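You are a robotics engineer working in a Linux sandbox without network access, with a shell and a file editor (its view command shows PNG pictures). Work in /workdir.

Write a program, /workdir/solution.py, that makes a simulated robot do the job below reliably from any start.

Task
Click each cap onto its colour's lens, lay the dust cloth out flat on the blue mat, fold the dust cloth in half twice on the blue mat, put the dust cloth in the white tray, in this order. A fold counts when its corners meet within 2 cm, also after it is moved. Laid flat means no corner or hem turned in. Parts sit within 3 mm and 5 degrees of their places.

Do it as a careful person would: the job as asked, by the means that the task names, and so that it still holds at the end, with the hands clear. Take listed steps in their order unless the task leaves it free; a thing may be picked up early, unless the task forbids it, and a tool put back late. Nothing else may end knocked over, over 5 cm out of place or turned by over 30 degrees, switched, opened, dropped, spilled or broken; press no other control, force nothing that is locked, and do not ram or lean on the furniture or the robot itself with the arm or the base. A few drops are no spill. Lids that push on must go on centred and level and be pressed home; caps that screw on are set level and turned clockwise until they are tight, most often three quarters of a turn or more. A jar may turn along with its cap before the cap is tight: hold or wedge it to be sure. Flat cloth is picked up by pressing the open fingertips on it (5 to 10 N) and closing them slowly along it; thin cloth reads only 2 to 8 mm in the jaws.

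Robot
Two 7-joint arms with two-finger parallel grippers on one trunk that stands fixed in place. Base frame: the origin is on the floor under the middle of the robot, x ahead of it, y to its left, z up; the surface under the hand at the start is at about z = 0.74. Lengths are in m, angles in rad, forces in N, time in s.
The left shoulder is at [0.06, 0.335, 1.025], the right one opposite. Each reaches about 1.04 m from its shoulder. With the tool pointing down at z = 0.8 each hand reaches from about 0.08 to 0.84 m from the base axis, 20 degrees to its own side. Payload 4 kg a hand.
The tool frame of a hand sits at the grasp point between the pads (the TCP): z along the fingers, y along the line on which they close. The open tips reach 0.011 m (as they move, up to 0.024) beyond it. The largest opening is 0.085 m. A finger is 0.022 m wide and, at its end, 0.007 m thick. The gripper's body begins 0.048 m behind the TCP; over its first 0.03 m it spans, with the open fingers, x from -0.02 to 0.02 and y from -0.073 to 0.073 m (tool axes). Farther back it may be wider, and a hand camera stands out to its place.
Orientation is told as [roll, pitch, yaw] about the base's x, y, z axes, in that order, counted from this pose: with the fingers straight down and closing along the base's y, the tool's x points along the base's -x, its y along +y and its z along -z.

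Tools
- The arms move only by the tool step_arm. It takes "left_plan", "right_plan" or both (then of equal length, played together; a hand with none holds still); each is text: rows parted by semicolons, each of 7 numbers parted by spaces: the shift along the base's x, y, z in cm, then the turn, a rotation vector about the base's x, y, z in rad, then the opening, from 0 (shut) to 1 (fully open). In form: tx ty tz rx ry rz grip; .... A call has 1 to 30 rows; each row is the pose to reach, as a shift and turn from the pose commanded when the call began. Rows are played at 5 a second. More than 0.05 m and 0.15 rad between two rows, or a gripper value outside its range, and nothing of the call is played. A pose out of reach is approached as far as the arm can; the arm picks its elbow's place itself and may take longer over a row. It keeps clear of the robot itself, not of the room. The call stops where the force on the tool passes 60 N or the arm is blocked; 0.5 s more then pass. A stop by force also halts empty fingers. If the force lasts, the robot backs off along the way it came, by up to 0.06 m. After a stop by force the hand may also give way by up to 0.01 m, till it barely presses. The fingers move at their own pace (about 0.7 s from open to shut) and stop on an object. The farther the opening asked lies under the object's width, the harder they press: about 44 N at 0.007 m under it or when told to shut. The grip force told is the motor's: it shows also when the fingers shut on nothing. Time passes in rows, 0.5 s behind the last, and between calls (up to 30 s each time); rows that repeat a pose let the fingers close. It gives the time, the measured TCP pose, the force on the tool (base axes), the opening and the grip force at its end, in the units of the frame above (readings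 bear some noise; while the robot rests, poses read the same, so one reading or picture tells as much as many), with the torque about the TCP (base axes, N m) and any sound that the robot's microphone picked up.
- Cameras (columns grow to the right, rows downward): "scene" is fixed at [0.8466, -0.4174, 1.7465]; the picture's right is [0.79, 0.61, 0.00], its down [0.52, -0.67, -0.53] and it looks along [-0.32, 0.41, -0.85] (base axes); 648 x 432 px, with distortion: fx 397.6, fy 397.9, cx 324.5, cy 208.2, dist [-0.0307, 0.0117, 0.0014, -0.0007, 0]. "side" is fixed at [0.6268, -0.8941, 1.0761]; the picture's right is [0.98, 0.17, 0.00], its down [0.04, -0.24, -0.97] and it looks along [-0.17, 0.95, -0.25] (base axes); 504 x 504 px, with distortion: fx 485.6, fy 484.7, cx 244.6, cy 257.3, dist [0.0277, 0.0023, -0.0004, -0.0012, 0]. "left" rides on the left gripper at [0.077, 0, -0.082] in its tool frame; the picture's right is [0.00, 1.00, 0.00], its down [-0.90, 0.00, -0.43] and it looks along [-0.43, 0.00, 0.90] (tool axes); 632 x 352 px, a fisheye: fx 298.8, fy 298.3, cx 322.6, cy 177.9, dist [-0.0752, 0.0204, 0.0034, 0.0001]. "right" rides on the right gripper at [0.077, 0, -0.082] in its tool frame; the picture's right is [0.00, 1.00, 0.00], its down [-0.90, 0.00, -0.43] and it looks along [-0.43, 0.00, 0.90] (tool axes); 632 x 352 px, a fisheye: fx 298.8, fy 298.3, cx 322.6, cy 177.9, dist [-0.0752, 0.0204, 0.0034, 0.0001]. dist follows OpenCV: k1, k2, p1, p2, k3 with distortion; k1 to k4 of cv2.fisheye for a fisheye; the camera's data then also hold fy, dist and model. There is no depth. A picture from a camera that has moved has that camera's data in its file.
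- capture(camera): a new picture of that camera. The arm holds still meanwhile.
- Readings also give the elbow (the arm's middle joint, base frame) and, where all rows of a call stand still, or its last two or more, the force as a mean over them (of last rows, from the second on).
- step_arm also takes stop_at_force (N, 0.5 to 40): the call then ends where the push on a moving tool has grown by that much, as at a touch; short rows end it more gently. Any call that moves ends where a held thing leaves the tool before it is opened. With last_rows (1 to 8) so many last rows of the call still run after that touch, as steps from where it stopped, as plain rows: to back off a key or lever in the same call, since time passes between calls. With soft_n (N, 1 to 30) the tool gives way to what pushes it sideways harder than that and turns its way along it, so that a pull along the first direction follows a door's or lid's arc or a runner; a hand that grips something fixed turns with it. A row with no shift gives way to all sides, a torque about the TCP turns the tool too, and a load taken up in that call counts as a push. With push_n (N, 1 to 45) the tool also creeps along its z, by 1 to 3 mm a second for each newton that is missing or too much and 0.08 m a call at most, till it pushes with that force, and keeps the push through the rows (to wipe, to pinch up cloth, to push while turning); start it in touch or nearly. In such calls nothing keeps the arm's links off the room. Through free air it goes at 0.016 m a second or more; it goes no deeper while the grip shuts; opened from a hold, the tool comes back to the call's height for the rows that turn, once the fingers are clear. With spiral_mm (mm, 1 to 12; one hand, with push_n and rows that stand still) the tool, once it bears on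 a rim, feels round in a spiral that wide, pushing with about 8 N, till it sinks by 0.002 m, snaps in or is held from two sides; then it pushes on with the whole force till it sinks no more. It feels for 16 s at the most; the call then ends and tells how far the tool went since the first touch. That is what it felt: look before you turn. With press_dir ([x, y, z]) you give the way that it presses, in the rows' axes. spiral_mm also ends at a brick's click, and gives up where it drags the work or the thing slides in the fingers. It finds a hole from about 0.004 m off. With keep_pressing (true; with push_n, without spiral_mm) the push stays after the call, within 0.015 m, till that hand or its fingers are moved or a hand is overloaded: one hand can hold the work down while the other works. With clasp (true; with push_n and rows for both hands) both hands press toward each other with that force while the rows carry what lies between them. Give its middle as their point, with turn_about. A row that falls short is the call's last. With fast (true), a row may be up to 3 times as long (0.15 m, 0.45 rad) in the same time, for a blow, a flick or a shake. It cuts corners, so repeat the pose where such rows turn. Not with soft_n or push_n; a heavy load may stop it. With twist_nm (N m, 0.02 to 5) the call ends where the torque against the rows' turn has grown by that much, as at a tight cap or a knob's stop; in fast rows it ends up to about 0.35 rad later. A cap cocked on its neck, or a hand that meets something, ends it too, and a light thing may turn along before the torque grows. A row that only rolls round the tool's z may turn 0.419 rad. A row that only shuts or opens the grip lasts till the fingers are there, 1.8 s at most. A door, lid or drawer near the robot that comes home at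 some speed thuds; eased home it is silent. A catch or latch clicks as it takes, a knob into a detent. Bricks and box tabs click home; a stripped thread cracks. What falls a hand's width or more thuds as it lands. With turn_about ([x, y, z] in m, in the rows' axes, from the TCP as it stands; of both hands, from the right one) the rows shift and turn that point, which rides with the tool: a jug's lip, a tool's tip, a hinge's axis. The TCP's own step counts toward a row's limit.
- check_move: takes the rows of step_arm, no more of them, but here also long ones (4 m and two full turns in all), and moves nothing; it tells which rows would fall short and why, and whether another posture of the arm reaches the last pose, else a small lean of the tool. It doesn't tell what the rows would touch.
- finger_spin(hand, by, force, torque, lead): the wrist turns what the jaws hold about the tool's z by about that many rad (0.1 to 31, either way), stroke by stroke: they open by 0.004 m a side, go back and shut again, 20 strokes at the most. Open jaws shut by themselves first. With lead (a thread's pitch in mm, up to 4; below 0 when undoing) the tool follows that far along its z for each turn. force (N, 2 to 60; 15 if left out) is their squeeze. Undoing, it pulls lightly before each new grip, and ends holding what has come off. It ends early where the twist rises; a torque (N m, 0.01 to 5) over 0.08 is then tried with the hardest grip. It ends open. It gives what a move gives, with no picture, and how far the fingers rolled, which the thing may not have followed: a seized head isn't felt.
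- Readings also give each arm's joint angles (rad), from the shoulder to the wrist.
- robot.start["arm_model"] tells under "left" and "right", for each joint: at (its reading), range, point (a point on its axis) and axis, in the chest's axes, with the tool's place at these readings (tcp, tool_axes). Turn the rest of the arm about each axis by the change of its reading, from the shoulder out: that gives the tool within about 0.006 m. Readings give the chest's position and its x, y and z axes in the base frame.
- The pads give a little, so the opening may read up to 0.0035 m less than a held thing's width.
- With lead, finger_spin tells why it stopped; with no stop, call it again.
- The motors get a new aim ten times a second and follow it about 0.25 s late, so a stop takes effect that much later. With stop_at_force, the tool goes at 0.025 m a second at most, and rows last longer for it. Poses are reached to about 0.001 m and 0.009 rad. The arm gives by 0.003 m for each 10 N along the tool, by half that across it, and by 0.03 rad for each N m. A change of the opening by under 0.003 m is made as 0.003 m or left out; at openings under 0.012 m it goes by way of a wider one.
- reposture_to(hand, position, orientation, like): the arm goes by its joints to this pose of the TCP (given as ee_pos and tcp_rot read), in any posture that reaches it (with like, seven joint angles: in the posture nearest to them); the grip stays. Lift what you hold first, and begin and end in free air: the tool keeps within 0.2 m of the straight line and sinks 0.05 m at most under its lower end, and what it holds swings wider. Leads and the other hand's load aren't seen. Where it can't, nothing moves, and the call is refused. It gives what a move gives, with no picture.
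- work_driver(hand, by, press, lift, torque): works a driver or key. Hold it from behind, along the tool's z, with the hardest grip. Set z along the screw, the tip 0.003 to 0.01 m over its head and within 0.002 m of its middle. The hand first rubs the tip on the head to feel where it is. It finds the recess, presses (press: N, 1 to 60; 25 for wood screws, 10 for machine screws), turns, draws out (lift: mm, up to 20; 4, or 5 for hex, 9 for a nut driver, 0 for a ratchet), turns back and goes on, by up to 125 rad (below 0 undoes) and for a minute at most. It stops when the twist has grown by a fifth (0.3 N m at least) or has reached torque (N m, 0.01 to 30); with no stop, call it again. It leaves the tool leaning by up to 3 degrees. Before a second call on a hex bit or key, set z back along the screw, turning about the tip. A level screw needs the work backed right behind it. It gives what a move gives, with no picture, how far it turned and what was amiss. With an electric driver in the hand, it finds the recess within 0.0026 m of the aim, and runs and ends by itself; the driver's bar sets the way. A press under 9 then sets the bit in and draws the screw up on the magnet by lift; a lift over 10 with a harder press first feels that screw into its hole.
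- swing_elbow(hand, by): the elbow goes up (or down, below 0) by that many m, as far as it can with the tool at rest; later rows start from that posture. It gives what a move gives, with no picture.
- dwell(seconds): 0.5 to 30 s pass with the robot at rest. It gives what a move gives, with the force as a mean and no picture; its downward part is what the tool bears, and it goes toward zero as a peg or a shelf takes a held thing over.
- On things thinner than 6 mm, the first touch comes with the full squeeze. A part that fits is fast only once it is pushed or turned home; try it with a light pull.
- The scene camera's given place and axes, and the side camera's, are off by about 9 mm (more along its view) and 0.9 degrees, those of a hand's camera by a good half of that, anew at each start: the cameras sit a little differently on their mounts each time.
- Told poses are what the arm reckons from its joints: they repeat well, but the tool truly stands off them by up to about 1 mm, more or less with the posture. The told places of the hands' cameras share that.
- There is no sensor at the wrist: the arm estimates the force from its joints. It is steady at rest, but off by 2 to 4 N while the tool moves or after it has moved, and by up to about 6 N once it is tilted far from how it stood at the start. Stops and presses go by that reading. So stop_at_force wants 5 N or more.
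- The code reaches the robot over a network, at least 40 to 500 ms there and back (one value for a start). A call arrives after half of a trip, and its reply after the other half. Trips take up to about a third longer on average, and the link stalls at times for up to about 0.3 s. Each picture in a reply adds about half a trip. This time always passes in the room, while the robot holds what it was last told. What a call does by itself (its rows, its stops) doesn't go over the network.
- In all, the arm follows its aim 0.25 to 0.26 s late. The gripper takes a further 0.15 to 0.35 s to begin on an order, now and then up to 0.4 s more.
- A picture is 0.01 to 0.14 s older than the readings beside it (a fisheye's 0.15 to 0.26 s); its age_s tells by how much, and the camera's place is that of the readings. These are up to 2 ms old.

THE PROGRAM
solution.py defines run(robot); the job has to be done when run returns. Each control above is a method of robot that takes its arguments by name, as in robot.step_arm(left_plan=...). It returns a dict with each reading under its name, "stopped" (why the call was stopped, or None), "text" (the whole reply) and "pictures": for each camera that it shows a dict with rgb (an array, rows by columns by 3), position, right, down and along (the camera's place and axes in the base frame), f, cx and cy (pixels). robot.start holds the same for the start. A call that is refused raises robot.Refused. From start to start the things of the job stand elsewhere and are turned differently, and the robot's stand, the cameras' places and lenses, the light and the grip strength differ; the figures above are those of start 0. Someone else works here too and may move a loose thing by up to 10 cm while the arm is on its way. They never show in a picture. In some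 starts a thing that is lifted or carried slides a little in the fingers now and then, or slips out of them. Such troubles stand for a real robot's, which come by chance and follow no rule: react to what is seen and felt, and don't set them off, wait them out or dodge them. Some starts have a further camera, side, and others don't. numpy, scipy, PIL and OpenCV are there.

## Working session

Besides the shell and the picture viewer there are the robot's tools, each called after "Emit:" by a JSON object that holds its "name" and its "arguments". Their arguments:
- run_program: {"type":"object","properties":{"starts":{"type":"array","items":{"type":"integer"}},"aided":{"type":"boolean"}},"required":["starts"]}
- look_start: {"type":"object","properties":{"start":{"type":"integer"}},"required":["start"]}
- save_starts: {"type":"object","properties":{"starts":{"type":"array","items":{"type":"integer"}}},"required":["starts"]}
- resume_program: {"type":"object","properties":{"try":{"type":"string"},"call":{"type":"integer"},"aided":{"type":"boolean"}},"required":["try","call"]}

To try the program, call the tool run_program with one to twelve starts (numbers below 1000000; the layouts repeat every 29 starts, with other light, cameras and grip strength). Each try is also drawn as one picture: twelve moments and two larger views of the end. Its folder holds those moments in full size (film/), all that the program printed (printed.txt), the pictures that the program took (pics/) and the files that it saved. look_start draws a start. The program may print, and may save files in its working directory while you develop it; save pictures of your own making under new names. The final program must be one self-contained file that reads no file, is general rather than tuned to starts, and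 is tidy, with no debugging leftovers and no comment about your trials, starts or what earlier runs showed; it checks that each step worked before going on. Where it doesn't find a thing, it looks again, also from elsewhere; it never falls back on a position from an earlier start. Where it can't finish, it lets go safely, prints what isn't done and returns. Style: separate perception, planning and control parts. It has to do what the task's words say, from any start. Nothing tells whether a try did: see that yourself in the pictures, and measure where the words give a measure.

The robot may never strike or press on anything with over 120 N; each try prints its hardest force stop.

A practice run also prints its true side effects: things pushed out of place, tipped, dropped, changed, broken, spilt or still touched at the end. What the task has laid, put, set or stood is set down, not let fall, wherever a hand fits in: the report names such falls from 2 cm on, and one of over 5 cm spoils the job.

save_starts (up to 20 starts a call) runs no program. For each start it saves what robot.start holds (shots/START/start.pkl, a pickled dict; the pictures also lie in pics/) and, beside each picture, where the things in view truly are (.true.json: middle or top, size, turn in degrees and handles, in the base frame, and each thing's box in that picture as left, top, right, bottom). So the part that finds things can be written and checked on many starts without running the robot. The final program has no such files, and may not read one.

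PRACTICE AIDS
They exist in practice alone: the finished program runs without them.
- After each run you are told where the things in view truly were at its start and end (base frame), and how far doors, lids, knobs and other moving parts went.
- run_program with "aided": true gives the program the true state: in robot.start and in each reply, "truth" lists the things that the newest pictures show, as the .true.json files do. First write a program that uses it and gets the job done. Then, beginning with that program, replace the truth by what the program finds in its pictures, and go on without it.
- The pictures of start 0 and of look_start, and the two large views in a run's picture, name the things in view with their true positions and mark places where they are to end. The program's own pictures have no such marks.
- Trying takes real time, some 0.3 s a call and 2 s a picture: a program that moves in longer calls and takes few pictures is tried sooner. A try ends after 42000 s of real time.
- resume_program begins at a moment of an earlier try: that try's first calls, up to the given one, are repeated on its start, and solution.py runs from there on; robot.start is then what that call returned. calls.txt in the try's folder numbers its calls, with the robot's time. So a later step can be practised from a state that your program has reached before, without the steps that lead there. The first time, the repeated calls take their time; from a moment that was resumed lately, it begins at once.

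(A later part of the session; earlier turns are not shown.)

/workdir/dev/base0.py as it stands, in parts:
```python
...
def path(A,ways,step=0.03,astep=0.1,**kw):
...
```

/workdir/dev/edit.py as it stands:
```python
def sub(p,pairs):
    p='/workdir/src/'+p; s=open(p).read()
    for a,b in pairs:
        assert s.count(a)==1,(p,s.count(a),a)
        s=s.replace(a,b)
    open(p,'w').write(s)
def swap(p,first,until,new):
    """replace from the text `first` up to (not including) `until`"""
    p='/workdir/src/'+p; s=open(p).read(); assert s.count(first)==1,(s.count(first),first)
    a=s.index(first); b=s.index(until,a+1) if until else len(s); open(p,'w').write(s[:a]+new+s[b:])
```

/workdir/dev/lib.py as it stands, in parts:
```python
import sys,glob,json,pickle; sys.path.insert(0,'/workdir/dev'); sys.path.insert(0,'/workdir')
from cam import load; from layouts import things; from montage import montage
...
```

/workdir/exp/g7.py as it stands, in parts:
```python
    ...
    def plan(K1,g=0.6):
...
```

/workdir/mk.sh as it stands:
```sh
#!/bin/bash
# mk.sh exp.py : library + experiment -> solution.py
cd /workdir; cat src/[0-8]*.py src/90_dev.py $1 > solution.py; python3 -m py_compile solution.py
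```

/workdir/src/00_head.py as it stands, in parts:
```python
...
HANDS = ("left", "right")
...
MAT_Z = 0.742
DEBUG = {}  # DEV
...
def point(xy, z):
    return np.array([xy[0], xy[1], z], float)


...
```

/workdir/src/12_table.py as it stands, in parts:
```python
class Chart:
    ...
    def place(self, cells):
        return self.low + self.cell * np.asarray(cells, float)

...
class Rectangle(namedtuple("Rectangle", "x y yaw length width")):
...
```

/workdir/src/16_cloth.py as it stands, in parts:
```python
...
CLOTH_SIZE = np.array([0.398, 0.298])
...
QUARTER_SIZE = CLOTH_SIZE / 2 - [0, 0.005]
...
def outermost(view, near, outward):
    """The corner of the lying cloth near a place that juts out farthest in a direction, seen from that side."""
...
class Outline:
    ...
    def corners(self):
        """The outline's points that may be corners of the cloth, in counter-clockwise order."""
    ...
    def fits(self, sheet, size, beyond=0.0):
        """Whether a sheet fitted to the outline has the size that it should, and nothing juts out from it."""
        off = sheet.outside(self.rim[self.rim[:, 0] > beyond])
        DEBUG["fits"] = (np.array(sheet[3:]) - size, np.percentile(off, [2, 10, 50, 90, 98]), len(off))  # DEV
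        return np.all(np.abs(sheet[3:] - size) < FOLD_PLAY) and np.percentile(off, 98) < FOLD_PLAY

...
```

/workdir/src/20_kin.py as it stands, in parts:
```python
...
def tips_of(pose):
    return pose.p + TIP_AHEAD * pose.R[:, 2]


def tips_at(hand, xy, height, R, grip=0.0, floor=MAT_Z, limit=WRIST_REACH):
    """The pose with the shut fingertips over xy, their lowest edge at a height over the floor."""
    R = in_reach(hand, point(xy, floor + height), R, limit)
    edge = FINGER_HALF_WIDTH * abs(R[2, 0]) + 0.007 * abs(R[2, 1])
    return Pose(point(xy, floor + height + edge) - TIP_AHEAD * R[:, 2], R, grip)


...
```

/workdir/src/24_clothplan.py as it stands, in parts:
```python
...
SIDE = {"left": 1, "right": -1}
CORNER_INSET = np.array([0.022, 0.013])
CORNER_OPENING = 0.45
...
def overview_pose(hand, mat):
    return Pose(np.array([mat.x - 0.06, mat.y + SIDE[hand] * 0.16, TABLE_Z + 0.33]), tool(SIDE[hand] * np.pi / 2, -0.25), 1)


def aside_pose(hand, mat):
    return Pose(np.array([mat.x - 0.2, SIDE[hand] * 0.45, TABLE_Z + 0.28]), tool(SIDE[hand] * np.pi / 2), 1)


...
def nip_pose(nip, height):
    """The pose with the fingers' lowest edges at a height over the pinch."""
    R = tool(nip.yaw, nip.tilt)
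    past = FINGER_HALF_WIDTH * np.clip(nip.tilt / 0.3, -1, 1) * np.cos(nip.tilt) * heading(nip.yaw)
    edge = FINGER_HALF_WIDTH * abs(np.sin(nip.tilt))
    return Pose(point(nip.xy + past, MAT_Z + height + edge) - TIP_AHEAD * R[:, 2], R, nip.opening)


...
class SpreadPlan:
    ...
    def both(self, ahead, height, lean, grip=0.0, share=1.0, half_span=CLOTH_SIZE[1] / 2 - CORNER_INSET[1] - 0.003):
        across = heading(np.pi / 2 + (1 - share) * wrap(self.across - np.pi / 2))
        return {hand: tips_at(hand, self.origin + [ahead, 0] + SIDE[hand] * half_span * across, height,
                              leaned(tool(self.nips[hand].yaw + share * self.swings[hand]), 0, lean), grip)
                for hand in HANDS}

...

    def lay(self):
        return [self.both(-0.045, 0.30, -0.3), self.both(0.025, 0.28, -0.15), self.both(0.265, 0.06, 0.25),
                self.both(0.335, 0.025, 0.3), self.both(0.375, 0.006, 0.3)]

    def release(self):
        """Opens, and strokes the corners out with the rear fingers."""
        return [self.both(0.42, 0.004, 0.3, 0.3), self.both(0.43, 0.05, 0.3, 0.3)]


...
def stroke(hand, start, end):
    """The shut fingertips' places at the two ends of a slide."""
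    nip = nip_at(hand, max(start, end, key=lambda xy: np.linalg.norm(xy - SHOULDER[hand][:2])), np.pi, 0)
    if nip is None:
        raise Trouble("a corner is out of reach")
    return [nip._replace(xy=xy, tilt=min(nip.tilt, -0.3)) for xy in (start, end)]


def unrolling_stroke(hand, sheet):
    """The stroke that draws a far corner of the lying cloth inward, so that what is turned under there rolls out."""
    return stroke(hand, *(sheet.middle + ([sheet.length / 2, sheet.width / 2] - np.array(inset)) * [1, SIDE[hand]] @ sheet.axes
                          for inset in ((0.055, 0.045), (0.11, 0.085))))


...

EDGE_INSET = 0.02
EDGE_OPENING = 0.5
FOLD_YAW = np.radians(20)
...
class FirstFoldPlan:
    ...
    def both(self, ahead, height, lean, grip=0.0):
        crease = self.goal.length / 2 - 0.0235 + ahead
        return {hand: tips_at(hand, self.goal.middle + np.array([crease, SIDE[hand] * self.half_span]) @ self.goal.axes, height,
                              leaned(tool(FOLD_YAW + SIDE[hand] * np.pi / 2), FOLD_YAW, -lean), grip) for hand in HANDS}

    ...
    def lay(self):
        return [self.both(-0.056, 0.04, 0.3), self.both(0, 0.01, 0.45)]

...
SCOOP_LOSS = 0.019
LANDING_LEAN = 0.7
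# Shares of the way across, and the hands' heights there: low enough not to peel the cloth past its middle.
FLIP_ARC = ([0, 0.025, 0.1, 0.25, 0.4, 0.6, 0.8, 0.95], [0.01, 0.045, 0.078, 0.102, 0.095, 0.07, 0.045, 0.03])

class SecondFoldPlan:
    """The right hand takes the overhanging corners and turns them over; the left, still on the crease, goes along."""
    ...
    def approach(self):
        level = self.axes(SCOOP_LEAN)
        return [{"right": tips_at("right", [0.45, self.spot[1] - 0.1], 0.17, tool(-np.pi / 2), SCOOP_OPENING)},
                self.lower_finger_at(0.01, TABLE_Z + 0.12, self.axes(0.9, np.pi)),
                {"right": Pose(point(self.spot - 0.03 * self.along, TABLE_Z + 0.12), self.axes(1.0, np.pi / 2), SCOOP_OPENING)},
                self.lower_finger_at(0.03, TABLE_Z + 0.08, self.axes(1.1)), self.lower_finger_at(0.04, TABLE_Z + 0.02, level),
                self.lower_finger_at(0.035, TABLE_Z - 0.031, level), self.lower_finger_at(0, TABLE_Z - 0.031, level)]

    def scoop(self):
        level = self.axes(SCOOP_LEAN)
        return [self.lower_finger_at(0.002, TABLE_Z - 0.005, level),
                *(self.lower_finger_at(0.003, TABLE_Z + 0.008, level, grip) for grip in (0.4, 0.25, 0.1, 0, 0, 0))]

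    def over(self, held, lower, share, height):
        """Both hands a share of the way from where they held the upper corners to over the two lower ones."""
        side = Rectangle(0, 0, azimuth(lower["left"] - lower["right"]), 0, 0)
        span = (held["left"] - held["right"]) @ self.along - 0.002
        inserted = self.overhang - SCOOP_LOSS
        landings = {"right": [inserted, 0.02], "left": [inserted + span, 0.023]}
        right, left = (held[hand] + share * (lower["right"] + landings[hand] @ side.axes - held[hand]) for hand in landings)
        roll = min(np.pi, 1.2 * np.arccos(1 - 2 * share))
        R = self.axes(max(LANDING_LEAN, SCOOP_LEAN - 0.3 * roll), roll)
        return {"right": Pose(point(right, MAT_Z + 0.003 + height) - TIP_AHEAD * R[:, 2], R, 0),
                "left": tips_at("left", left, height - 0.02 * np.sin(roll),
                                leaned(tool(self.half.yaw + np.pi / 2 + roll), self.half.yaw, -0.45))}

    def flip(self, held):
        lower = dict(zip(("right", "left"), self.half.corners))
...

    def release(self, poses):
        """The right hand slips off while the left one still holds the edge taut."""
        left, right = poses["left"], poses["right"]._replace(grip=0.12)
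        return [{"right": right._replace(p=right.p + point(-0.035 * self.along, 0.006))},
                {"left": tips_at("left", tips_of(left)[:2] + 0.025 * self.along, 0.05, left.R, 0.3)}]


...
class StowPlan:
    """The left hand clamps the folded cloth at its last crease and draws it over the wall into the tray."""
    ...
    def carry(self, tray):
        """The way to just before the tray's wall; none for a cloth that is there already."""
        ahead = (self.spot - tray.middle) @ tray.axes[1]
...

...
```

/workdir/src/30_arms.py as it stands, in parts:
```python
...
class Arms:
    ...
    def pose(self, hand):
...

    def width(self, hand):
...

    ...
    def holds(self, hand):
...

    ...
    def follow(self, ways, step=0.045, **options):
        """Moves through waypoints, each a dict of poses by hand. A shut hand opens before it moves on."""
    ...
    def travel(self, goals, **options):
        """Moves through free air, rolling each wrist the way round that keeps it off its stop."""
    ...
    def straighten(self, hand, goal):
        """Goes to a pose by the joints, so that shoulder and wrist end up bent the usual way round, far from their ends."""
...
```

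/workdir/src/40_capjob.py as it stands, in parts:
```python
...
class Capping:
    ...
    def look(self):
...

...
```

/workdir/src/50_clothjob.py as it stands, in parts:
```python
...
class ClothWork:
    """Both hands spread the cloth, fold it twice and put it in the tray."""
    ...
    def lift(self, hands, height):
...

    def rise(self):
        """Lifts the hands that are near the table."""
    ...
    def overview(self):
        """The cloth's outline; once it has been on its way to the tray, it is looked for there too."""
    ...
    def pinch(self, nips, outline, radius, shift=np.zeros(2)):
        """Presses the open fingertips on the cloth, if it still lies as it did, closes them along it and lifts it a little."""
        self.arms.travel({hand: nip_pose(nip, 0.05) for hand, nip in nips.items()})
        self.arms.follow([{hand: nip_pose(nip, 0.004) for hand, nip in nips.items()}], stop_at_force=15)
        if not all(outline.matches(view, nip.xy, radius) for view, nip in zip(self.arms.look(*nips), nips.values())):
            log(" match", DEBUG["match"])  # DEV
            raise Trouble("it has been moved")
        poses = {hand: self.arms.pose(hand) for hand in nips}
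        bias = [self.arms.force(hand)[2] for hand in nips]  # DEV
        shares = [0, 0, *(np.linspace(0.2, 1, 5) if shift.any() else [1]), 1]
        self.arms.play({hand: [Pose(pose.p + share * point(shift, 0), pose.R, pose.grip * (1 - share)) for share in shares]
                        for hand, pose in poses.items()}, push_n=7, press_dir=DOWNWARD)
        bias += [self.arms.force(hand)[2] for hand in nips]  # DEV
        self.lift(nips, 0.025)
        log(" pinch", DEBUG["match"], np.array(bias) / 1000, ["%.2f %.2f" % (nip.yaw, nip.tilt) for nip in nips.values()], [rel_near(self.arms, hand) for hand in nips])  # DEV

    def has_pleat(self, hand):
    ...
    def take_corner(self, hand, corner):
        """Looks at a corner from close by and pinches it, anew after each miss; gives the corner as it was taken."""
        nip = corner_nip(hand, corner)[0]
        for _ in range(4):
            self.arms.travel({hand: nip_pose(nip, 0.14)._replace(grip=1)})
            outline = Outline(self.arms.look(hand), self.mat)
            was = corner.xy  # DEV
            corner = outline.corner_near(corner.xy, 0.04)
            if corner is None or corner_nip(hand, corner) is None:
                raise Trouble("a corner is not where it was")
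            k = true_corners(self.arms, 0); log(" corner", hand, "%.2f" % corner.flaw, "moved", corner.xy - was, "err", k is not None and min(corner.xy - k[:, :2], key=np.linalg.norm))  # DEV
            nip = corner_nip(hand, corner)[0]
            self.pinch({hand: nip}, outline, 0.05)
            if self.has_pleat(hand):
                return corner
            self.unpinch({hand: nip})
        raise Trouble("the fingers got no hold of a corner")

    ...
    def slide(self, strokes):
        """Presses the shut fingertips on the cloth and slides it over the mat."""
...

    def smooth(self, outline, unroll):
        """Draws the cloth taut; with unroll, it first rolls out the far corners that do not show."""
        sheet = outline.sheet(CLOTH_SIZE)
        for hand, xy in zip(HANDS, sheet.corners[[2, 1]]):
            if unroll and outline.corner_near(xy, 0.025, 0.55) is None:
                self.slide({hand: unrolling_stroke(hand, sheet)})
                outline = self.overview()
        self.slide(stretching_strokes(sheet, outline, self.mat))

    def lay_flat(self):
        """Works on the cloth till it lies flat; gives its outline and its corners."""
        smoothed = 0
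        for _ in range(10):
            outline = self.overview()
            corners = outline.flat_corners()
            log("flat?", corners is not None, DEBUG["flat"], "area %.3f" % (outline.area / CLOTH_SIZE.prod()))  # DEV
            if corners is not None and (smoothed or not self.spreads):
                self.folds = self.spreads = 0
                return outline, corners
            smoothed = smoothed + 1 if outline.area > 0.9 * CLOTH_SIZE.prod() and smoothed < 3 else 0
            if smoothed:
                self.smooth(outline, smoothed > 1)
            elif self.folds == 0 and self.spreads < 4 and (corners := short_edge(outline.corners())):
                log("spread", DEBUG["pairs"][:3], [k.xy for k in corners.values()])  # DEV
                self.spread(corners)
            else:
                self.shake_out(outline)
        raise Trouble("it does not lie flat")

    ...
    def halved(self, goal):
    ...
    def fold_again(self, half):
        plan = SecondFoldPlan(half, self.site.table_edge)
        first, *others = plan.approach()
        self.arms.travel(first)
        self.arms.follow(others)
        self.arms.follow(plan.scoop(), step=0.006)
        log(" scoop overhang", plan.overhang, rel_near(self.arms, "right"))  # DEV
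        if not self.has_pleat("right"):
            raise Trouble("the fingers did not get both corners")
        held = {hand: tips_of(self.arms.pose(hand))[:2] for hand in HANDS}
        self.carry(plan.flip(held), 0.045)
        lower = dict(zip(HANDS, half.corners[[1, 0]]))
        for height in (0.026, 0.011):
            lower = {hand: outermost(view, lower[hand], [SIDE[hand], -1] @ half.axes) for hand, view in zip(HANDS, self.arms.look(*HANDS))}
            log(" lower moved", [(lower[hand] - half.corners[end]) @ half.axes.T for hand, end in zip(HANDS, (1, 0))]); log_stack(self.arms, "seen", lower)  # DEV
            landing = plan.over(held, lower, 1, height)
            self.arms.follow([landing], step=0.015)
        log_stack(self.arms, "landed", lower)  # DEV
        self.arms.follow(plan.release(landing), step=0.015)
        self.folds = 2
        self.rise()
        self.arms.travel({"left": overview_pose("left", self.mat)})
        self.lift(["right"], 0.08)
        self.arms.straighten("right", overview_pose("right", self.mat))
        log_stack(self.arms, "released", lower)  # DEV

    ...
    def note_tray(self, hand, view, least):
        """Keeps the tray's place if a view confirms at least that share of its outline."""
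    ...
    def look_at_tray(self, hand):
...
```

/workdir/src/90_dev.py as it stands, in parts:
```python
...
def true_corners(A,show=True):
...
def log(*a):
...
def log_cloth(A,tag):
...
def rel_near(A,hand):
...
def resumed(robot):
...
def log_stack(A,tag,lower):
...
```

```bash
cd /workdir && cat src/10_see.py && cat dev/lg.sh; ls runs | tail -20; cat runs/074_start0/log.txt | cut -c1-260
```

```text
# ---------------------------------------------------------------------------
# Perception: cameras
# ---------------------------------------------------------------------------

# Hue range in degrees, least saturation, least brightness, and the RGB weights that bring it out.
PAINTS = {
    "purple": (250, 310, 0.16, 0.2, (0, -1, 1)),
    "red": (340, 372, 0.25, 0.25, (1, -1.3, 0.3)),
    "yellow": (43, 72, 0.36, 0.4, (0, 1, -1)),
    "green": (100, 170, 0.18, 0.15, (-1, 1, 0)),
    "blue": (205, 235, 0.44, 0.3, (-1, 0, 1)),
    "mat": (195, 245, 0.14, 0.15, (-1, 0, 1)),
    "table": (26, 100, 0.03, 0.42, (1, 0, -1)),
    "cloth": (-10, 48, 0.46, 0.2, (1, -0.2, -0.8)),
    "warm": (-25, 62, 0.18, 0.2, (1, -0.2, -0.8)),
}
CAP_COLOURS = ("purple", "red", "yellow", "green", "blue")


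class View:
    """A picture and its camera, whose told place is corrected by a mount (shift and turn)."""

    def __init__(self, picture, mount):
        self.rgb = picture["rgb"]  # DEV
        self.smooth = cv2.GaussianBlur(np.float32(picture["rgb"]) / 255, (0, 0), 0.6)
        self.hsv = cv2.cvtColor(self.smooth, cv2.COLOR_RGB2HSV)
        self.mount = mount
        self.told_place = np.array(picture["position"], float)
        self.told_axes = Rotation.from_matrix(np.array([picture[k] for k in ("right", "down", "along")]).T).as_matrix()
        self.focal = np.array([picture["f"], picture.get("fy", picture["f"])])
        self.middle = np.array([picture["cx"], picture["cy"]])
        self.matrix = np.array([[self.focal[0], 0, self.middle[0]], [0, self.focal[1], self.middle[1]], [0, 0, 1]])
        self.fisheye = picture.get("model") == "fisheye"
        self.dist = np.array(picture.get("dist", [0] * 5), float)
        value = self.hsv[..., 2]
        self.brightness = value / np.percentile(np.append(value[self.paint("table")], 0.6), 60)

    def frame(self, mount=None):
        mount = self.mount if mount is None else mount
        return self.told_place + self.told_axes @ mount[:3], self.told_axes @ turn(mount[3:])

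    def bearings(self, pixels):
        """Unit rays through pixels, in the camera's own axes."""
        undistort = cv2.fisheye.undistortPoints if self.fisheye else cv2.undistortPoints
        flat = undistort(np.asarray(pixels, float).reshape(-1, 1, 2), self.matrix, self.dist).reshape(-1, 2)
        rays = np.column_stack([flat, np.ones(len(flat))])
        return rays / np.linalg.norm(rays, axis=1, keepdims=True)

    def on_level(self, bearings, z, mount=None):
        """Where rays meet the level z."""
        place, axes = self.frame(mount)
        rays = bearings @ axes.T
        return place[:2] + rays[:, :2] * ((z - place[2]) / np.minimum(rays[:, 2:], -0.02))

    def project(self, points):
        place, axes = self.frame()
        x, y, z = np.moveaxis((np.asarray(points, float) - place) @ axes, -1, 0)
        k = self.dist
        if self.fisheye:
            radius = np.maximum(np.hypot(x, y), 1e-9)
            angle = np.minimum(np.arctan2(radius, z), 1.5)
            scale = angle * np.polyval([*k[::-1], 1], angle ** 2) / radius
            x, y = x * scale, y * scale
        else:
            x, y = x / np.maximum(z, 1e-3), y / np.maximum(z, 1e-3)
            r2 = x * x + y * y
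            scale = np.polyval([k[4], k[1], k[0], 1], r2)
            x, y = (x * scale + 2 * k[2] * x * y + k[3] * (r2 + 2 * x * x),
                    y * scale + 2 * k[3] * x * y + k[2] * (r2 + 2 * y * y))
        return np.stack([x, y], -1) * self.focal + self.middle

    def paint(self, name):
        """The pixels of a named colour."""
        low, high, saturation, brightness, _ = PAINTS[name]
        hue = (self.hsv[..., 0] - low) % 360
        return (hue <= high - low) & (self.hsv[..., 1] >= saturation) & (self.hsv[..., 2] >= brightness)

    def edges(self, name):
        """The edges of a named colour, to a fraction of a pixel."""
        return edges(self.smooth @ np.float32(PAINTS[name][4]))


def edges(level, contrast=0.08):
    """Where an image passes the middle between its highs and lows nearby."""
    window = np.ones((7, 7), np.uint8)
    high, low = cv2.dilate(level, window), cv2.erode(level, window)
    level = level - (high + low) / 2
    found = []
    for step in ((0, 1), (1, 0)):
        ahead = np.roll(level, np.negative(step), (0, 1))
        crossing = (level * ahead < 0) & (high - low > contrast) & (np.abs(level - ahead) > 0.1 * (high - low))
        rows, columns = np.nonzero(crossing[:-1, :-1])
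        share = level[rows, columns] / (level[rows, columns] - ahead[rows, columns])
        found.append(np.column_stack([columns + share * step[1], rows + share * step[0]]))
    return np.vstack(found)

#!/bin/bash
# lg.sh run [grep-v pattern]
for d in /workdir/runs/$1_start*; do echo "== ${d##*start}"; grep -v "${2:-^$}" $d/log.txt | cut -c1-${3:-200}; done
070_start3
071_start3
072_start0
072_start10
072_start11
072_start2
072_start4
072_start5
072_start6
072_start8
073_start4
074_start0
074_start11
074_start13
074_start17
074_start21
074_start4
074_start6
074_start8
075_start21
 CLOTH overview t26 [472 -53 743] [631 -12.0 743] [796 290 761] [654 249 743]  open 0.39 top 0.775
flat? False (- - - -) area 0.371
spread (1.2400 4.6400 4.9800) ([630 -14.1] [470 -54])
 corner right 0.12 moved [2.0 -0.0] err [-0.1 -1.2]
 pinch 0.000 [0.2 6.3] (2.97 0.00) ((r c0 w2.3 [-13.4 -0.1 0.6]))
 corner left 0.24 moved [-8.6 -1.8] err [-0.5 -0.9]
 pinch 0.000 [1.4 6.2] (2.84 -0.30) ((l c1 w2.1 [2.9 6.8 6.5]))
 laid ((l c1 w2.1 [0.9 4.5 8.5]) (r c0 w2.3 [-11.3 0.6 0.6]))
 CLOTH overview t85 [876 -96 743] [867 194 743] [484 209 743] [480 -89 743]  open 1.00 top 0.759
flat? False (0.12 0.21 0.16 0.17 [388 292] -0.0242) area 1.005
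 slide (([860 182] [18.9 11.9]) ([866 -83] [14.4 -2.9]))
 CLOTH overview t104 [894 -96 743] [889 183 743] [503 219 743] [495 -79 743]  open 1.00 top 0.757
flat? True (0.17 0.36 0.35 0.08 [391 293] -0.0062) area 1.008
 pinch 0.000 [1.5 0.2 6.4 6.9] (1.54 0.00 -1.63 0.00) ((l c2 w0.0 [-9.6 186 21]) (r c3 w2.3 [-30 -171 18.6]))
 off left [9.6 -0.3] (0.1861 -0.2053)
TROUBLE the fingers missed the middle of an edge
 CLOTH then t126 [877 -108 743] [893 176 743] [506 207 743] [520 -91 743]  open 0.97 top 0.758
straighten 134.3000 [-0.983, 0.552, -1.133, 1.536, 0.506, 1.379, 1.379]
straighten 138.5000 [-0.99, 0.557, -1.143, 1.532, 0.51, 1.382, 1.375]
 CLOTH overview t143 [877 -108 743] [893 176 743] [506 207 743] [520 -91 743]  open 0.97 top 0.758
flat? False (- 0.24 0.32 0.13) area 0.962
 slide (([882 176] [-1.4 12.9]) ([867 -95] [15.1 4.5]))
 CLOTH overview t162 [896 -98 743] [891 180 743] [507 207 743] [519 -91 743]  open 0.99 top 0.755
flat? False (0.14 0.29 0.42 0.08 [379 294] -0.0079) area 0.984
 slide (([879 182] [2.1 10.6]) ([884 -86] [-2.6 -1.8]))
 CLOTH overview t179 [901 -93 743] [891 186 743] [507 208 743] [519 -91 743]  open 0.99 top 0.755
flat? False (0.21 0.37 0.14 0.01 [380 296] -0.0030) area 0.986
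 slide (([878 189] [3.5 7.3]) ([887 -80] [-5.3 -4.3]))
 CLOTH overview t197 [901 -93 743] [893 187 743] [508 210 743] [518 -89 743]  open 0.99 top 0.755
flat? False (0.19 0.23 0.31 0.21 [381 296] -0.0038) area 0.989
spread (3.6400 7.9600) ([506 208] [519 -91])
 corner right 0.16 moved [0.8 0.0] err [1.4 -1.9]
 pinch 0.000 [0.6 6.5] (3.26 0.00) ((r c3 w2.3 [-9.7 0.3 0.3]))
 corner left 0.18 moved [-9.7 -19.7] err [1.3 -1.5]
 pinch 0.000 [-0.1 7.3] (-3.14 -0.30) ((l c2 w1.6 [-19.2 0.2 -2.6]))
 corner left 0.25 moved [-6.4 -4.0] err [-0.1 0.5]
 pinch 0.000 [-0.2 5.8] (-3.03 -0.30) ((l c2 w1.6 [-19.4 0.1 -1.7]))
 corner left 0.16 moved [-4.2 1.6] err [-1.3 0.1]
 pinch 0.000 [0.5 6.0] (-3.06 -0.30) ((l c2 w1.6 [-19.1 0.1 -1.6]))
 corner left 0.36 moved [-2.8 -4.6] err [-0.1 -1.5]
 pinch 0.000 [0.4 6.7] (-3.10 -0.30) ((l c2 w1.6 [-25 0.4 -4.5]))
TROUBLE the fingers got no hold of a corner
 CLOTH then t285 [898 -75 743] [862 204 743] [474 180 743] [521 -68 774]  open 0.97 top 0.791
straighten 296.3000 [-0.983, 0.55, -1.133, 1.534, 0.504, 1.377, 1.375]
straighten 301.9000 [-1.018, 0.607, -1.241, 1.531, 0.576, 1.419, 1.309]
DONE False
```

```bash
cd /workdir && for s in 4 6 13 17 21; do echo == $s; sed -n '/scoop overhang/,$p' runs/074_start$s/log.txt | grep -v "straighten\|lower moved\|seen\|^tray" | cut -c1-190 | head -12; done
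```

```text
== 4
 scoop overhang 0.0352 (r c1 w2.8 [-15.2 0.3 -19.3])
  landed [-1.6 -3.5] [5.0 4.7] [3.9 7.3] [1.8 -0.5]
  STEP t=180.6  (right joints [0.202, 0.176, -0.199, 2.36, 1.796, 0.03, -0.206]) r [0.4563, -0.168, 0.9288] F[0.6, -0.4, 0.6] w0.0099
  released [0.3 -4.2] [10.5 -3.0] [26 -1.7] [4.6 -1.6]
 CLOTH overview t189 [502 -175 746] [511 -170 747] 10:10 20:26 21:16 30:5 31:6 32:22 open 0.26 top 0.773
folded [565 -70 412 196 150] area 1.041 True ([-2.6 5.8] [-4.6 -1.8 0.2 6.4 8.7] 709)
 pinch 0.000 [-0.6 8.2] (3.55 0.00) ((l c2 w2.5 [-74 122 17.4]))
 CLOTH stowed t222 [478 273 747] [491 266 751] 10:15 20:50 21:38 30:5 31:10 32:46 open 0.30 top 0.775
in tray -0.0047
folded [585 333 -105 199 143] area 1.119 False ([0.5 -1.2] [-10.3 -3.2 0.1 24 29] 121)
TROUBLE the second fold is askew
 CLOTH then t222 [478 273 747] [491 266 751] 10:15 20:50 21:38 30:5 31:10 32:46 open 0.30 top 0.775
== 6
 scoop overhang 0.0352 (r c1 w3.0 [-14.4 0.9 -19.1])
  landed [-3.2 3.0] [4.7 6.2] [3.3 7.9] [-0.8 8.6]
  STEP t=180.0  (right joints [-0.333, 0.183, -0.517, 2.335, 2.464, -0.124, -0.66]) r [0.4586, -0.2234, 0.9295] F[1.8, -1.1, -0.5] w0.0096
  released [1.9 -0.2] [3.7 1.2] [20 -8.1] [4.3 5.3]
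 CLOTH overview t191 [501 -227 744] [502 -225 751] 10:7 20:20 21:20 30:6 31:7 32:21 open 0.26 top 0.775
folded [563 -124 421 197 154] area 1.062 True ([-1.8 9.6] [-5.0 -2.2 0.2 3.6 11.7] 665)
 pinch 0.000 [2.6 7.7] (3.56 0.00) ((l c1 w11.5 [-94 112 21]))
 CLOTH stowed t226 [626 210 745] [626 231 750] 10:22 20:22 21:31 30:6 31:17 32:20 open 0.27 top 0.777
in tray -0.0277
folded [721 288 48 198 149] area 0.990 True ([-1.5 4.7] [-4.1 -2.1 0.2 2.3 3.7] 480)
DONE True
== 13
 scoop overhang 0.0291 (r c2 w2.3 [-14.3 -0.2 -12.8])
  landed [-2.2 0.5] [-0.0 8.2] [1.3 8.8] [5.0 7.2]
  released [3.4 -1.8] [9.0 1.2] [9.1 6.6] [10.5 4.9]
 CLOTH overview t222 [498 -137 747] [502 -132 748] 10:6 20:10 21:5 30:10 31:4 32:2 open 0.25 top 0.774
folded [560 -27 422 201 149] area 1.009 True ([2.1 4.7] [-6.4 -2.6 0.1 1.7 4.8] 664)
 pinch 0.000 [1.4 8.9] (3.56 0.00) ((l c2 w2.0 [-92 118 18.4]))
 CLOTH stowed t254 [540 326 749] [546 328 752] 10:7 20:10 21:4 30:8 31:4 32:2 open 0.26 top 0.775
in tray -0.0267
folded [647 391 -86 199 147] area 0.953 True ([-0.3 3.4] [-12.8 -6.8 -0.2 1.6 4.3] 455)
DONE True
== 17
 scoop overhang 0.0361 (r c1 w2.7 [-11.8 0.5 -21])
  landed [0.4 -1.9] [2.9 8.3] [1.5 13.7] [2.0 0.7]
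  released [2.2 -2.9] [-4.6 3.4] [-5.0 4.7] [2.8 0.2]
 CLOTH overview t202 [507 -147 743] [498 -145 749] 10:11 20:11 21:4 30:4 31:9 32:9 open 0.26 top 0.787
folded [549 -35 534 203 148] area 1.027 True ([3.6 4.2] [-6.7 -2.6 0.2 3.7 7.3] 477)
 pinch 0.001 [3.9 9.5] (3.68 0.00) ((l c1 w4.1 [-82 112 19.9]))
 CLOTH stowed t234 [566 423 745] [575 422 751] 10:11 20:6 21:11 30:5 31:7 32:5 open 0.26 top 0.790
in tray -0.0186
folded [655 500 85 202 150] area 1.008 True ([2.8 6.1] [-11.7 -4.7 -0.2 2.0 2.5] 342)
DONE True
== 21
 scoop overhang 0.0360 (r c1 w2.8 [-13.4 0.1 -19.3])
  landed [-2.2 0.2] [5.4 7.9] [5.4 7.9] [-1.2 5.2]
  released [0.5 1.3] [19.6 -10.0] [26 -2.8] [2.4 5.9]
 CLOTH overview t213 [504 -134 748] [526 -137 745] 10:22 20:26 21:9 30:5 31:24 32:25 open 0.25 top 0.775
folded [573 -33 420 198 142] area 0.963 True ([-0.8 -1.6] [-7.8 -2.7 0.2 4.9 9.3] 691)
 pinch 0.000 [-1.3 8.3] (3.56 0.00) ((l c2 w3.9 [-76 111 19.8]))
 CLOTH stowed t248 [520 327 749] [540 305 746] 10:30 20:45 21:16 30:10 31:36 32:52 open 0.29 top 0.770
in tray -0.0148
folded [627 372 -15.6 202 162] area 1.110 False ([2.5 17.7] [-12.2 -3.2 0.2 4.6 6.2] 509)
TROUBLE the second fold is askew
 CLOTH then t248 [520 327 749] [540 305 746] 10:30 20:45 21:16 30:10 31:36 32:52 open 0.29 top 0.770
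 CLOTH overview t262 [520 327 749] [540 305 746] 10:30 20:45 21:16 30:10 31:36 32:52 open 0.29 top 0.770
```

```bash
cd /workdir && cp -r src src_bak_075 && cat dev/edit.py && cat > /tmp/e1.py <<'EOF'
import sys; sys.path.insert(0,'/workdir/dev')
from edit import *
P='/workdir/src/24_clothplan.py'; J='/workdir/src/50_clothjob.py'
sub(P,[("CORNER_INSET = np.array([0.022, 0.013])","CORNER_INSET = np.array([0.02, 0.013])"),
('''                self.both(0.335, 0.025, 0.3), self.both(0.375, 0.006, 0.3)]

    def release(self):
        """Opens, and strokes the corners out with the rear fingers."""
        return [self.both(0.42, 0.004, 0.3, 0.3), self.both(0.43, 0.05, 0.3, 0.3)]
''','''                self.both(0.425, 0.035, 0.3), self.both(0.415, 0.007, 0.3)]

    def release(self):
        return [self.both(0.415, 0.05, 0.3, 0.3)]
'''),
('''    def lay(self):
        return [self.both(-0.045, 0.30, -0.3)''','''    def lay(self):
        """Ends with a small step back, so that the leading hem does not roll under."""
        return [self.both(-0.045, 0.30, -0.3)'''),
('''landings = {"right": [inserted, 0.02], "left": [inserted + span, 0.023]}''','''landings = {"right": [inserted - LANDING_SHORT, 0.027], "left": [inserted + span - LANDING_SHORT, 0.023]}'''),
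("LANDING_LEAN = 0.7\n","LANDING_LEAN = 0.7\nLANDING_SHORT = 0.02\n"),
('''        """The right hand slips off while the left one still holds the edge taut."""
        left, right = poses["left"], poses["right"]._replace(grip=0.12)
        return [{"right": right._replace(p=right.p + point(-0.035 * self.along, 0.006))},
                {"left": tips_at("left", tips_of(left)[:2] + 0.025 * self.along, 0.05, left.R, 0.3)}]
''','''        """The right hand slips off; then the left one draws the upper half taut and into its place."""
        left, right = poses["left"], poses["right"]._replace(grip=0.12)
        placed = tips_of(left)[:2] + LANDING_SHORT * self.along
        return [{"right": right._replace(p=right.p + point(-0.035 * self.along, 0.006))},
                {"left": tips_at("left", placed, 0.011, left.R)},
                {"left": tips_at("left", placed + 0.025 * self.along, 0.05, left.R, 0.3)}]
''')])
swap(P,'def unrolling_stroke','EDGE_INSET = ','''def drawing_strokes(outline, mat):
    """Strokes that draw the cloth by two corners to the mat's free end: it gets taut, and what is turned under rolls out."""
    sheet = outline.sheet(CLOTH_SIZE)
    end = 1 if sheet.x < mat.x else -1
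    goal = np.array([mat.x + end * (mat.length / 2 - 0.012), np.clip(sheet.y, mat.y - 0.07, mat.y + 0.07)])
    strokes = {}
    for hand in HANDS:
        outward = np.array([end, SIDE[hand]])
        corner, inset = outline.border[np.argmax(outline.border @ (outward @ sheet.axes))], 0.013 * outward @ sheet.axes
        strokes[hand] = stroke(hand, corner - inset, goal + [0, SIDE[hand] * (CLOTH_SIZE[1] / 2 + 0.004)] - inset)
    return strokes


''')
swap(J,'    def smooth(self','    def lay_flat','')
sub(J,[("self.smooth(outline, smoothed > 1)","self.slide(drawing_strokes(outline, self.mat))"),
("push_n=7, press_dir","push_n=9, press_dir"),
("        for _ in range(4):\n            self.arms.travel({hand: nip_pose(nip, 0.14)","        for attempt in range(5):\n            self.arms.travel({hand: nip_pose(nip, 0.14)"),
("            if self.has_pleat(hand):\n                return corner","            if self.has_pleat(hand) or attempt >= 2 and self.arms.holds(hand):\n                return corner"),
])
swap(J,'        lower = dict(zip(HANDS, half.corners[[1, 0]]))','        log_stack(self.arms, "landed"','''        lower = {hand: outermost(view, corner, [SIDE[hand], -1] @ half.axes)
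                 for hand, view, corner in zip(HANDS, self.arms.look(*HANDS), half.corners[[1, 0]])}
        landing = plan.over(held, lower, 1, 0.011)
        self.arms.follow([plan.over(held, lower, 1, 0.026), landing], step=0.015)
''')
EOF
python3 /tmp/e1.py && grep -n "LANDING_SHORT" src/*.py | wc -l
cat > exp/r7.py <<'EOF'
def gaps(A,tag,ref=None):
    k=true_corners(A,0)
    if k is None: return
    ax=Rectangle(0,0,ref,0,0).axes
    log('  ',tag,*((k[1:,:2]-k[0,:2])@ax.T),'z',k[:,2]-MAT_Z,'w%.1f'%(1000*A.width('left')))
def staged(W,half):
    A=W.arms; plan=SecondFoldPlan(half,W.site.table_edge)
    first,*others=plan.approach(); A.travel(first); A.follow(others); A.follow(plan.scoop(),step=0.006)
    log(' scoop',plan.overhang,rel_near(A,'right'))
    held={h:tips_of(A.pose(h))[:2] for h in HANDS}; W.carry(plan.flip(held),0.045)
    lower={h:outermost(v,c,[SIDE[h],-1]@half.axes) for h,v,c in zip(HANDS,A.look(*HANDS),half.corners[[1,0]])}
    landing=plan.over(held,lower,1,0.011); A.follow([plan.over(held,lower,1,0.026),landing],step=0.015)
    log_stack(A,'landed',lower)
    for k,w in enumerate(plan.release(landing)):
        A.follow([w],step=0.015); log_stack(A,'step%d'%k,lower)
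    W.folds=2; W.rise(); A.travel({"left": overview_pose("left", W.mat)}); W.lift(["right"], 0.08); A.straighten("right", overview_pose("right", W.mat))
    log_stack(A,'away',lower)
def staged_stow(W):
    A=W.arms; outline=W.overview(); q=outline.sheet(QUARTER_SIZE); log('quarter',np.array(q),outline.fits(q,QUARTER_SIZE),DEBUG['fits']); plan=StowPlan(q)
    W.look_at_tray('left'); A.travel({"right": aside_pose("right", W.mat)}); gaps(A,'before',q.yaw)
    W.pinch({"left": plan.nip}, outline, 0.15, plan.shift); gaps(A,'pinched',q.yaw)
    for w in plan.carry(W.tray): A.follow([w],step=0.03); gaps(A,'carry',W.tray.yaw)
    W.note_tray("left", A.look("left")[0], 0.5)
    for w in plan.lower(W.tray)+plan.release(W.tray): A.follow([w],step=0.03); gaps(A,'lower',W.tray.yaw)
    W.rise(); W.look_at_tray('left'); log_cloth(A,'stowed')
def run(robot):
    A,S=resumed(robot); W=ClothWork(A,S)
    try:
        staged(W,W.halved(Rectangle(0.535,min(0.15,S.mat.y+0.17)-0.106,FOLD_YAW,0.2,0.3))); staged_stow(W)
    except Exception as t:
        import traceback; log('CRASH',traceback.format_exc()[-600:])
EOF
./mk.sh exp/r7.py
```

```text
def sub(p,pairs):
    p='/workdir/src/'+p; s=open(p).read()
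    for a,b in pairs:
        assert s.count(a)==1,(p,s.count(a),a)
        s=s.replace(a,b)
    open(p,'w').write(s)
def swap(p,first,until,new):
    """replace from the text `first` up to (not including) `until`"""
    p='/workdir/src/'+p; s=open(p).read(); assert s.count(first)==1,(s.count(first),first)
    a=s.index(first); b=s.index(until,a+1) if until else len(s); open(p,'w').write(s[:a]+new+s[b:])Traceback (most recent call last):
  File "/tmp/e1.py", line 4, in <module>
    sub(P,[("CORNER_INSET = np.array([0.022, 0.013])","CORNER_INSET = np.array([0.02, 0.013])"),
    ~~~^^^^^^^^^^^^^^^^^^^^^^^^^^^^^^^^^^^^^^^^^^^^^^^^^^^^^^^^^^^^^^^^^^^^^^^^^^^^^^^^^^^^^^^^^
    ('''                self.both(0.335, 0.025, 0.3), self.both(0.375, 0.006, 0.3)]
    ^^^^^^^^^^^^^^^^^^^^^^^^^^^^^^^^^^^^^^^^^^^^^^^^^^^^^^^^^^^^^^^^^^^^^^^^^^^^^^^
    ...<24 lines>...
                    {"left": tips_at("left", placed + 0.025 * self.along, 0.05, left.R, 0.3)}]
                    ^^^^^^^^^^^^^^^^^^^^^^^^^^^^^^^^^^^^^^^^^^^^^^^^^^^^^^^^^^^^^^^^^^^^^^^^^^
    ''')])
    ^^^^^^
  File "/workdir/dev/edit.py", line 2, in sub
    p='/workdir/src/'+p; s=open(p).read()
                           ~~~~^^^
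FileNotFoundError: [Errno 2] No such file or directory: '/workdir/src//workdir/src/24_clothplan.py'
```

```bash
cd /workdir && sed -i "s#P='/workdir/src/24_clothplan.py'; J='/workdir/src/50_clothjob.py'#P='24_clothplan.py'; J='50_clothjob.py'#" /tmp/e1.py && python3 /tmp/e1.py && grep -n "LANDING_SHORT" src/*.py | wc -l && ./mk.sh exp/r7.py
```

```text
3
```

Emit:
{"name": "resume_program", "arguments": {"try": "074_start4", "call": 72, "aided": true}}

```text
start 4: the program ran to its end; ended at 222 s after 48 calls; force stops 0; side effects: none; picture: runs/076_start4/film.png
truly, at the start (base frame, m): purple lens cap middle [0.671, -0.426, 0.746], turned -11.0 degrees; red lens cap middle [0.643, -0.478, 0.746], turned -110.0 degrees; yellow lens cap middle [0.497, -0.482, 0.746], turned 124.0 degrees; green lens cap middle [0.738, -0.486, 0.746], turned -13.0 degrees; blue lens cap middle [0.562, -0.482, 0.746], turned -177.0 degrees; dust cloth middle [0.682, -0.032, 0.751], its own corners [[0.506, -0.194, 0.743], [0.668, -0.167, 0.743], [0.862, 0.118, 0.761], [0.715, 0.091, 0.743]], 39% lying open; blue mat top [0.675, -0.06, 0.742], turned -90.0 degrees; white tray top [0.59, 0.328, 0.744], turned -94.0 degrees; chamber cover middle [0.58, -0.62, 0.757], turned -90.0 degrees; scrap tray middle [0.72, -0.62, 0.751], turned -90.0 degrees
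truly, at the end (base frame, m): purple lens cap middle [0.671, -0.426, 0.746], turned -11.0 degrees; red lens cap middle [0.643, -0.478, 0.746], turned -110.0 degrees; yellow lens cap middle [0.497, -0.482, 0.746], turned 124.0 degrees; green lens cap middle [0.738, -0.486, 0.746], turned -13.0 degrees; blue lens cap middle [0.562, -0.482, 0.746], turned -177.0 degrees; dust cloth middle [0.598, 0.306, 0.751], its own corners [[0.523, 0.231, 0.777], [0.496, 0.266, 0.752], [0.509, 0.261, 0.749], [0.527, 0.231, 0.78]], 28% lying open; blue mat top [0.675, -0.06, 0.742], turned -90.0 degrees; white tray top [0.59, 0.328, 0.744], turned -94.0 degrees; white tray middle [0.59, 0.328, 0.755], turned -94.0 degrees; chamber cover middle [0.58, -0.62, 0.757], turned -90.0 degrees; scrap tray middle [0.72, -0.62, 0.751], turned -90.0 degrees
```

Emit:
{"name": "resume_program", "arguments": {"try": "074_start6", "call": 72, "aided": true}}

```text
start 6: the program ran to its end; ended at 233 s after 48 calls; force stops 0; side effects: none; picture: runs/077_start6/film.png
truly, at the start (base frame, m): purple lens cap middle [0.639, -0.476, 0.746], turned -38.0 degrees; red lens cap middle [0.642, -0.535, 0.746], turned 106.0 degrees; yellow lens cap middle [0.476, -0.527, 0.746], turned -172.0 degrees; green lens cap middle [0.753, -0.498, 0.746], turned -91.0 degrees; blue lens cap middle [0.537, -0.498, 0.746], turned -89.0 degrees; dust cloth middle [0.678, -0.07, 0.751], its own corners [[0.54, -0.264, 0.743], [0.694, -0.205, 0.743], [0.821, 0.115, 0.762], [0.683, 0.057, 0.743]], 39% lying open; blue mat top [0.675, -0.11, 0.742], turned -90.0 degrees; white tray top [0.72, 0.288, 0.744], turned -89.0 degrees; chamber cover middle [0.58, -0.67, 0.757], turned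 -90.0 degrees; scrap tray middle [0.72, -0.67, 0.751], turned -90.0 degrees
truly, at the end (base frame, m): purple lens cap middle [0.639, -0.476, 0.746], turned -38.0 degrees; red lens cap middle [0.642, -0.535, 0.746], turned 106.0 degrees; yellow lens cap middle [0.476, -0.527, 0.746], turned -172.0 degrees; green lens cap middle [0.753, -0.498, 0.746], turned -91.0 degrees; blue lens cap middle [0.537, -0.498, 0.746], turned -89.0 degrees; dust cloth middle [0.715, 0.294, 0.751], its own corners [[0.618, 0.233, 0.745], [0.663, 0.216, 0.747], [0.623, 0.208, 0.745], [0.621, 0.236, 0.747]], 28% lying open; blue mat top [0.675, -0.11, 0.742], turned -90.0 degrees; white tray top [0.72, 0.288, 0.744], turned -89.0 degrees; white tray middle [0.72, 0.288, 0.755], turned -89.0 degrees; chamber cover middle [0.58, -0.67, 0.757], turned -90.0 degrees; scrap tray middle [0.72, -0.67, 0.751], turned -90.0 degrees
```

Emit:
{"name": "resume_program", "arguments": {"try": "074_start21", "call": 97, "aided": true}}

```text
start 21: the program ran to its end; ended at 255 s after 48 calls; force stops 0; side effects: none; picture: runs/078_start21/film.png
truly, at the start (base frame, m): purple lens cap middle [0.69, -0.371, 0.746], turned 178.0 degrees; red lens cap middle [0.614, -0.418, 0.746], turned 17.0 degrees; yellow lens cap middle [0.455, -0.388, 0.746], turned -31.0 degrees; green lens cap middle [0.677, -0.439, 0.746], turned -78.0 degrees; blue lens cap middle [0.513, -0.452, 0.746], turned -177.0 degrees; dust cloth middle [0.7, -0.01, 0.751], its own corners [[0.552, -0.195, 0.743], [0.706, -0.146, 0.743], [0.856, 0.166, 0.761], [0.714, 0.117, 0.743]], 39% lying open; blue mat top [0.675, -0.01, 0.742], turned -90.0 degrees; white tray top [0.629, 0.379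, 0.744], turned -88.0 degrees; chamber cover middle [0.58, -0.57, 0.757], turned -90.0 degrees; scrap tray middle [0.72, -0.57, 0.751], turned -90.0 degrees
truly, at the end (base frame, m): purple lens cap middle [0.69, -0.371, 0.746], turned 178.0 degrees; red lens cap middle [0.614, -0.418, 0.746], turned 17.0 degrees; yellow lens cap middle [0.455, -0.388, 0.746], turned -31.0 degrees; green lens cap middle [0.677, -0.439, 0.746], turned -78.0 degrees; blue lens cap middle [0.513, -0.452, 0.746], turned -177.0 degrees; dust cloth middle [0.627, 0.388, 0.749], its own corners [[0.528, 0.33, 0.748], [0.534, 0.32, 0.749], [0.542, 0.298, 0.745], [0.531, 0.339, 0.748]], 28% lying open; blue mat top [0.675, -0.01, 0.742], turned -90.0 degrees; white tray top [0.629, 0.379, 0.744], turned -88.0 degrees; white tray middle [0.629, 0.379, 0.755], turned -88.0 degrees; chamber cover middle [0.58, -0.57, 0.757], turned -90.0 degrees; scrap tray middle [0.72, -0.57, 0.751], turned -90.0 degrees
```

```bash
cd /workdir && for d in 076_start4 077_start6 078_start21; do echo == $d; grep -v "^site\|straighten\|^tray\|STEP\|CLOTH half" runs/$d/log.txt | cut -c1-170; done
```

```text
== 076_start4
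half [535 1.1 400 198 300] True ([-1.3 1.9] [-1.7 -1.2 -0.0 1.3 2.3] 489)
 scoop 0.0351 (r c1 w2.8 [-16.1 0.1 -19.6])
  landed [4.4 -41] [-14.5 10.9] [-15.7 13.4] [7.9 -37]
  step0 [12.6 -42] [-15.5 1.7] [-5.7 5.7] [16.2 -38]
  step1 [36 -54] [3.2 -14.3] [13.4 -9.4] [38 -51]
  step2 [36 -54] [4.2 -14.7] [13.4 -9.4] [38 -51]
  away [36 -54] [4.2 -14.7] [13.4 -9.4] [38 -51]
 CLOTH overview t185 [542 -192 747] [499 -165 744] 10:51 20:50 21:11 30:4 31:50 32:48 open 0.28 top 0.774
quarter [566 -69 695 204 163] False ([4.5 19.1] [-7.3 -3.0 0.3 4.2 10.4] 781)
   before [-15.7 48] [-5.2 50] [3.3 2.4] z [5.0 2.0 2.0 6.0] w85.3
 pinch 0.001 [1.8 7.7] (3.84 0.00) ((l c2 w1.5 [-97 84 22]))
   pinched [-15.9 50] [-5.4 51] [4.7 2.6] z [5.0 3.0 2.0 6.0] w1.5
   carry [-52 22] [-47 31] [0.6 5.1] z [4.0 6.0 3.0 5.0] w1.5
   carry [-30 48] [-20 52] [2.8 3.2] z [4.0 6.0 3.0 5.0] w1.2
   carry [-30 51] [-19.3 53] [2.7 4.2] z [3.0 5.0 3.0 4.0] w1.2
   lower [-29 51] [-17.1 47] [2.7 3.2] z [3.0 36 29 4.0] w1.2
   lower [-28 17.7] [-14.3 14.8] [4.8 2.4] z [39 9.0 6.0 43] w1.2
   lower [-29 33] [-16.6 29] [4.0 0.3] z [35 11.0 7.0 38] w1.2
   lower [-30 33] [-16.6 29] [4.0 0.3] z [35 10.0 7.0 38] w17.0
 CLOTH stowed t221 [523 231 777] [496 266 752] 10:51 20:43 21:14 30:5 31:54 32:47 open 0.28 top 0.780
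== 077_start6
half [533 -50 395 197 300] True ([-1.8 2.3] [-1.5 -1.1 0.1 1.4 2.0] 486)
 scoop 0.0350 (r c1 w2.2 [-14.8 0.6 -19.4])
  landed [-12.9 16.0] [-19.3 15.9] [-20 19.3] [-10.0 21]
  step0 [-10.5 14.1] [-16.8 12.6] [-6.6 4.6] [-6.2 19.6]
  step1 [2.2 2.8] [-3.9 -0.0] [7.8 -7.9] [5.1 8.2]
  step2 [2.2 2.8] [-3.9 -0.0] [7.9 -9.3] [5.1 8.2]
  away [2.2 2.8] [-3.9 -0.0] [7.9 -9.3] [5.1 8.2]
 CLOTH overview t189 [534 -249 743] [531 -255 749] 10:9 20:14 21:15 30:6 31:13 32:18 open 0.28 top 0.779
quarter [568 -139 659 202 156] True ([3.5 12.1] [-8.5 -3.4 0.0 2.5 5.8] 788)
   before [-6.0 -2.9] [5.8 -12.1] [2.9 5.4] z [1.0 7.0 5.0 3.0] w85.1
 pinch 0.001 [0.1 12.1] (3.80 0.00) ((l c1 w3.0 [-80 119 16.0]))
   pinched [17.9 -6.3] [6.5 -17.7] [1.8 2.4] z [1.0 7.0 3.0 3.0] w3.0
   carry [18.1 6.7] [15.8 -10.3] [0.1 4.0] z [1.0 7.0 1.0 3.0] w3.0
   carry [31 -10.5] [1.7 -18.0] [2.0 3.0] z [1.0 7.0 1.0 3.0] w3.0
   carry [35 -3.6] [5.7 -17.1] [2.0 3.0] z [1.0 7.0 1.0 3.0] w3.0
   lower [43 -15.7] [3.6 -23] [4.1 3.9] z [3.0 10.0 6.0 5.0] w3.0
   lower [45 -14.7] [4.6 -25] [3.1 4.0] z [3.0 7.0 3.0 5.0] w3.0
   lower [47 -16.8] [4.6 -24] [3.1 4.0] z [3.0 6.0 3.0 5.0] w3.0
   lower [45 -17.7] [4.6 -25] [3.0 3.0] z [3.0 5.0 3.0 5.0] w16.6
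 CLOTH stowed t232 [618 233 745] [663 216 747] 10:48 20:25 21:41 30:5 31:47 32:28 open 0.28 top 0.780
== 078_start21
half [536 39 407 198 300] True ([-0.8 1.8] [-2.2 -1.8 -0.0 1.4 2.5] 512)
 scoop 0.0361 (r c1 w2.8 [-13.3 0.9 -19.6])
  landed [-19.7 25] [-17.0 18.2] [-17.0 18.2] [-17.6 30]
  step0 [-14.4 24] [-7.3 7.7] [-5.8 11.6] [-12.4 28]
  step1 [1.6 6.4] [10.7 -8.5] [12.2 -4.6] [3.6 11.1]
  step2 [1.6 6.4] [6.9 -7.0] [12.2 -4.6] [3.6 11.1]
  away [1.6 6.4] [6.9 -7.0] [12.2 -4.6] [3.6 11.1]
 CLOTH overview t216 [536 -148 746] [548 -156 749] 10:15 20:15 21:7 30:5 31:18 32:18 open 0.26 top 0.773
quarter [585 -43 591 198 146] True ([-0.6 1.6] [-6.8 -2.5 0.1 3.3 9.9] 759)
   before [5.5 -13.3] [10.8 -10.9] [2.0 4.7] z [4.0 7.0 3.0 5.0] w85.1
 pinch 0.000 [0.2 10.2] (3.73 0.00) ((l c3 w5.6 [-91 109 18.2]))
   pinched [6.6 -8.1] [12.5 -4.8] [2.0 4.7] z [1.0 7.0 2.0 3.0] w5.6
   carry [9.9 -4.3] [13.1 2.6] [-0.8 6.0] z [2.0 7.0 2.0 3.0] w5.6
   carry [1.8 -7.1] [9.9 -5.3] [2.2 6.9] z [3.0 7.0 2.0 4.0] w5.6
   carry [5.4 -21] [9.1 -34] [1.2 7.0] z [4.0 4.0 1.0 4.0] w5.6
   lower [4.8 -10.1] [10.3 -33] [3.2 9.9] z [6.0 7.0 3.0 6.0] w5.6
   lower [4.8 -10.1] [10.3 -33] [3.2 9.9] z [6.0 7.0 3.0 6.0] w5.6
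   lower [6.8 -9.1] [13.4 -32] [3.2 9.9] z [6.0 7.0 3.0 6.0] w5.6
   lower [5.8 -10.1] [13.4 -32] [3.2 8.9] z [6.0 7.0 3.0 6.0] w16.8
 CLOTH stowed t254 [528 330 748] [534 320 749] 10:12 20:35 21:24 30:9 31:19 32:43 open 0.28 top 0.770
```

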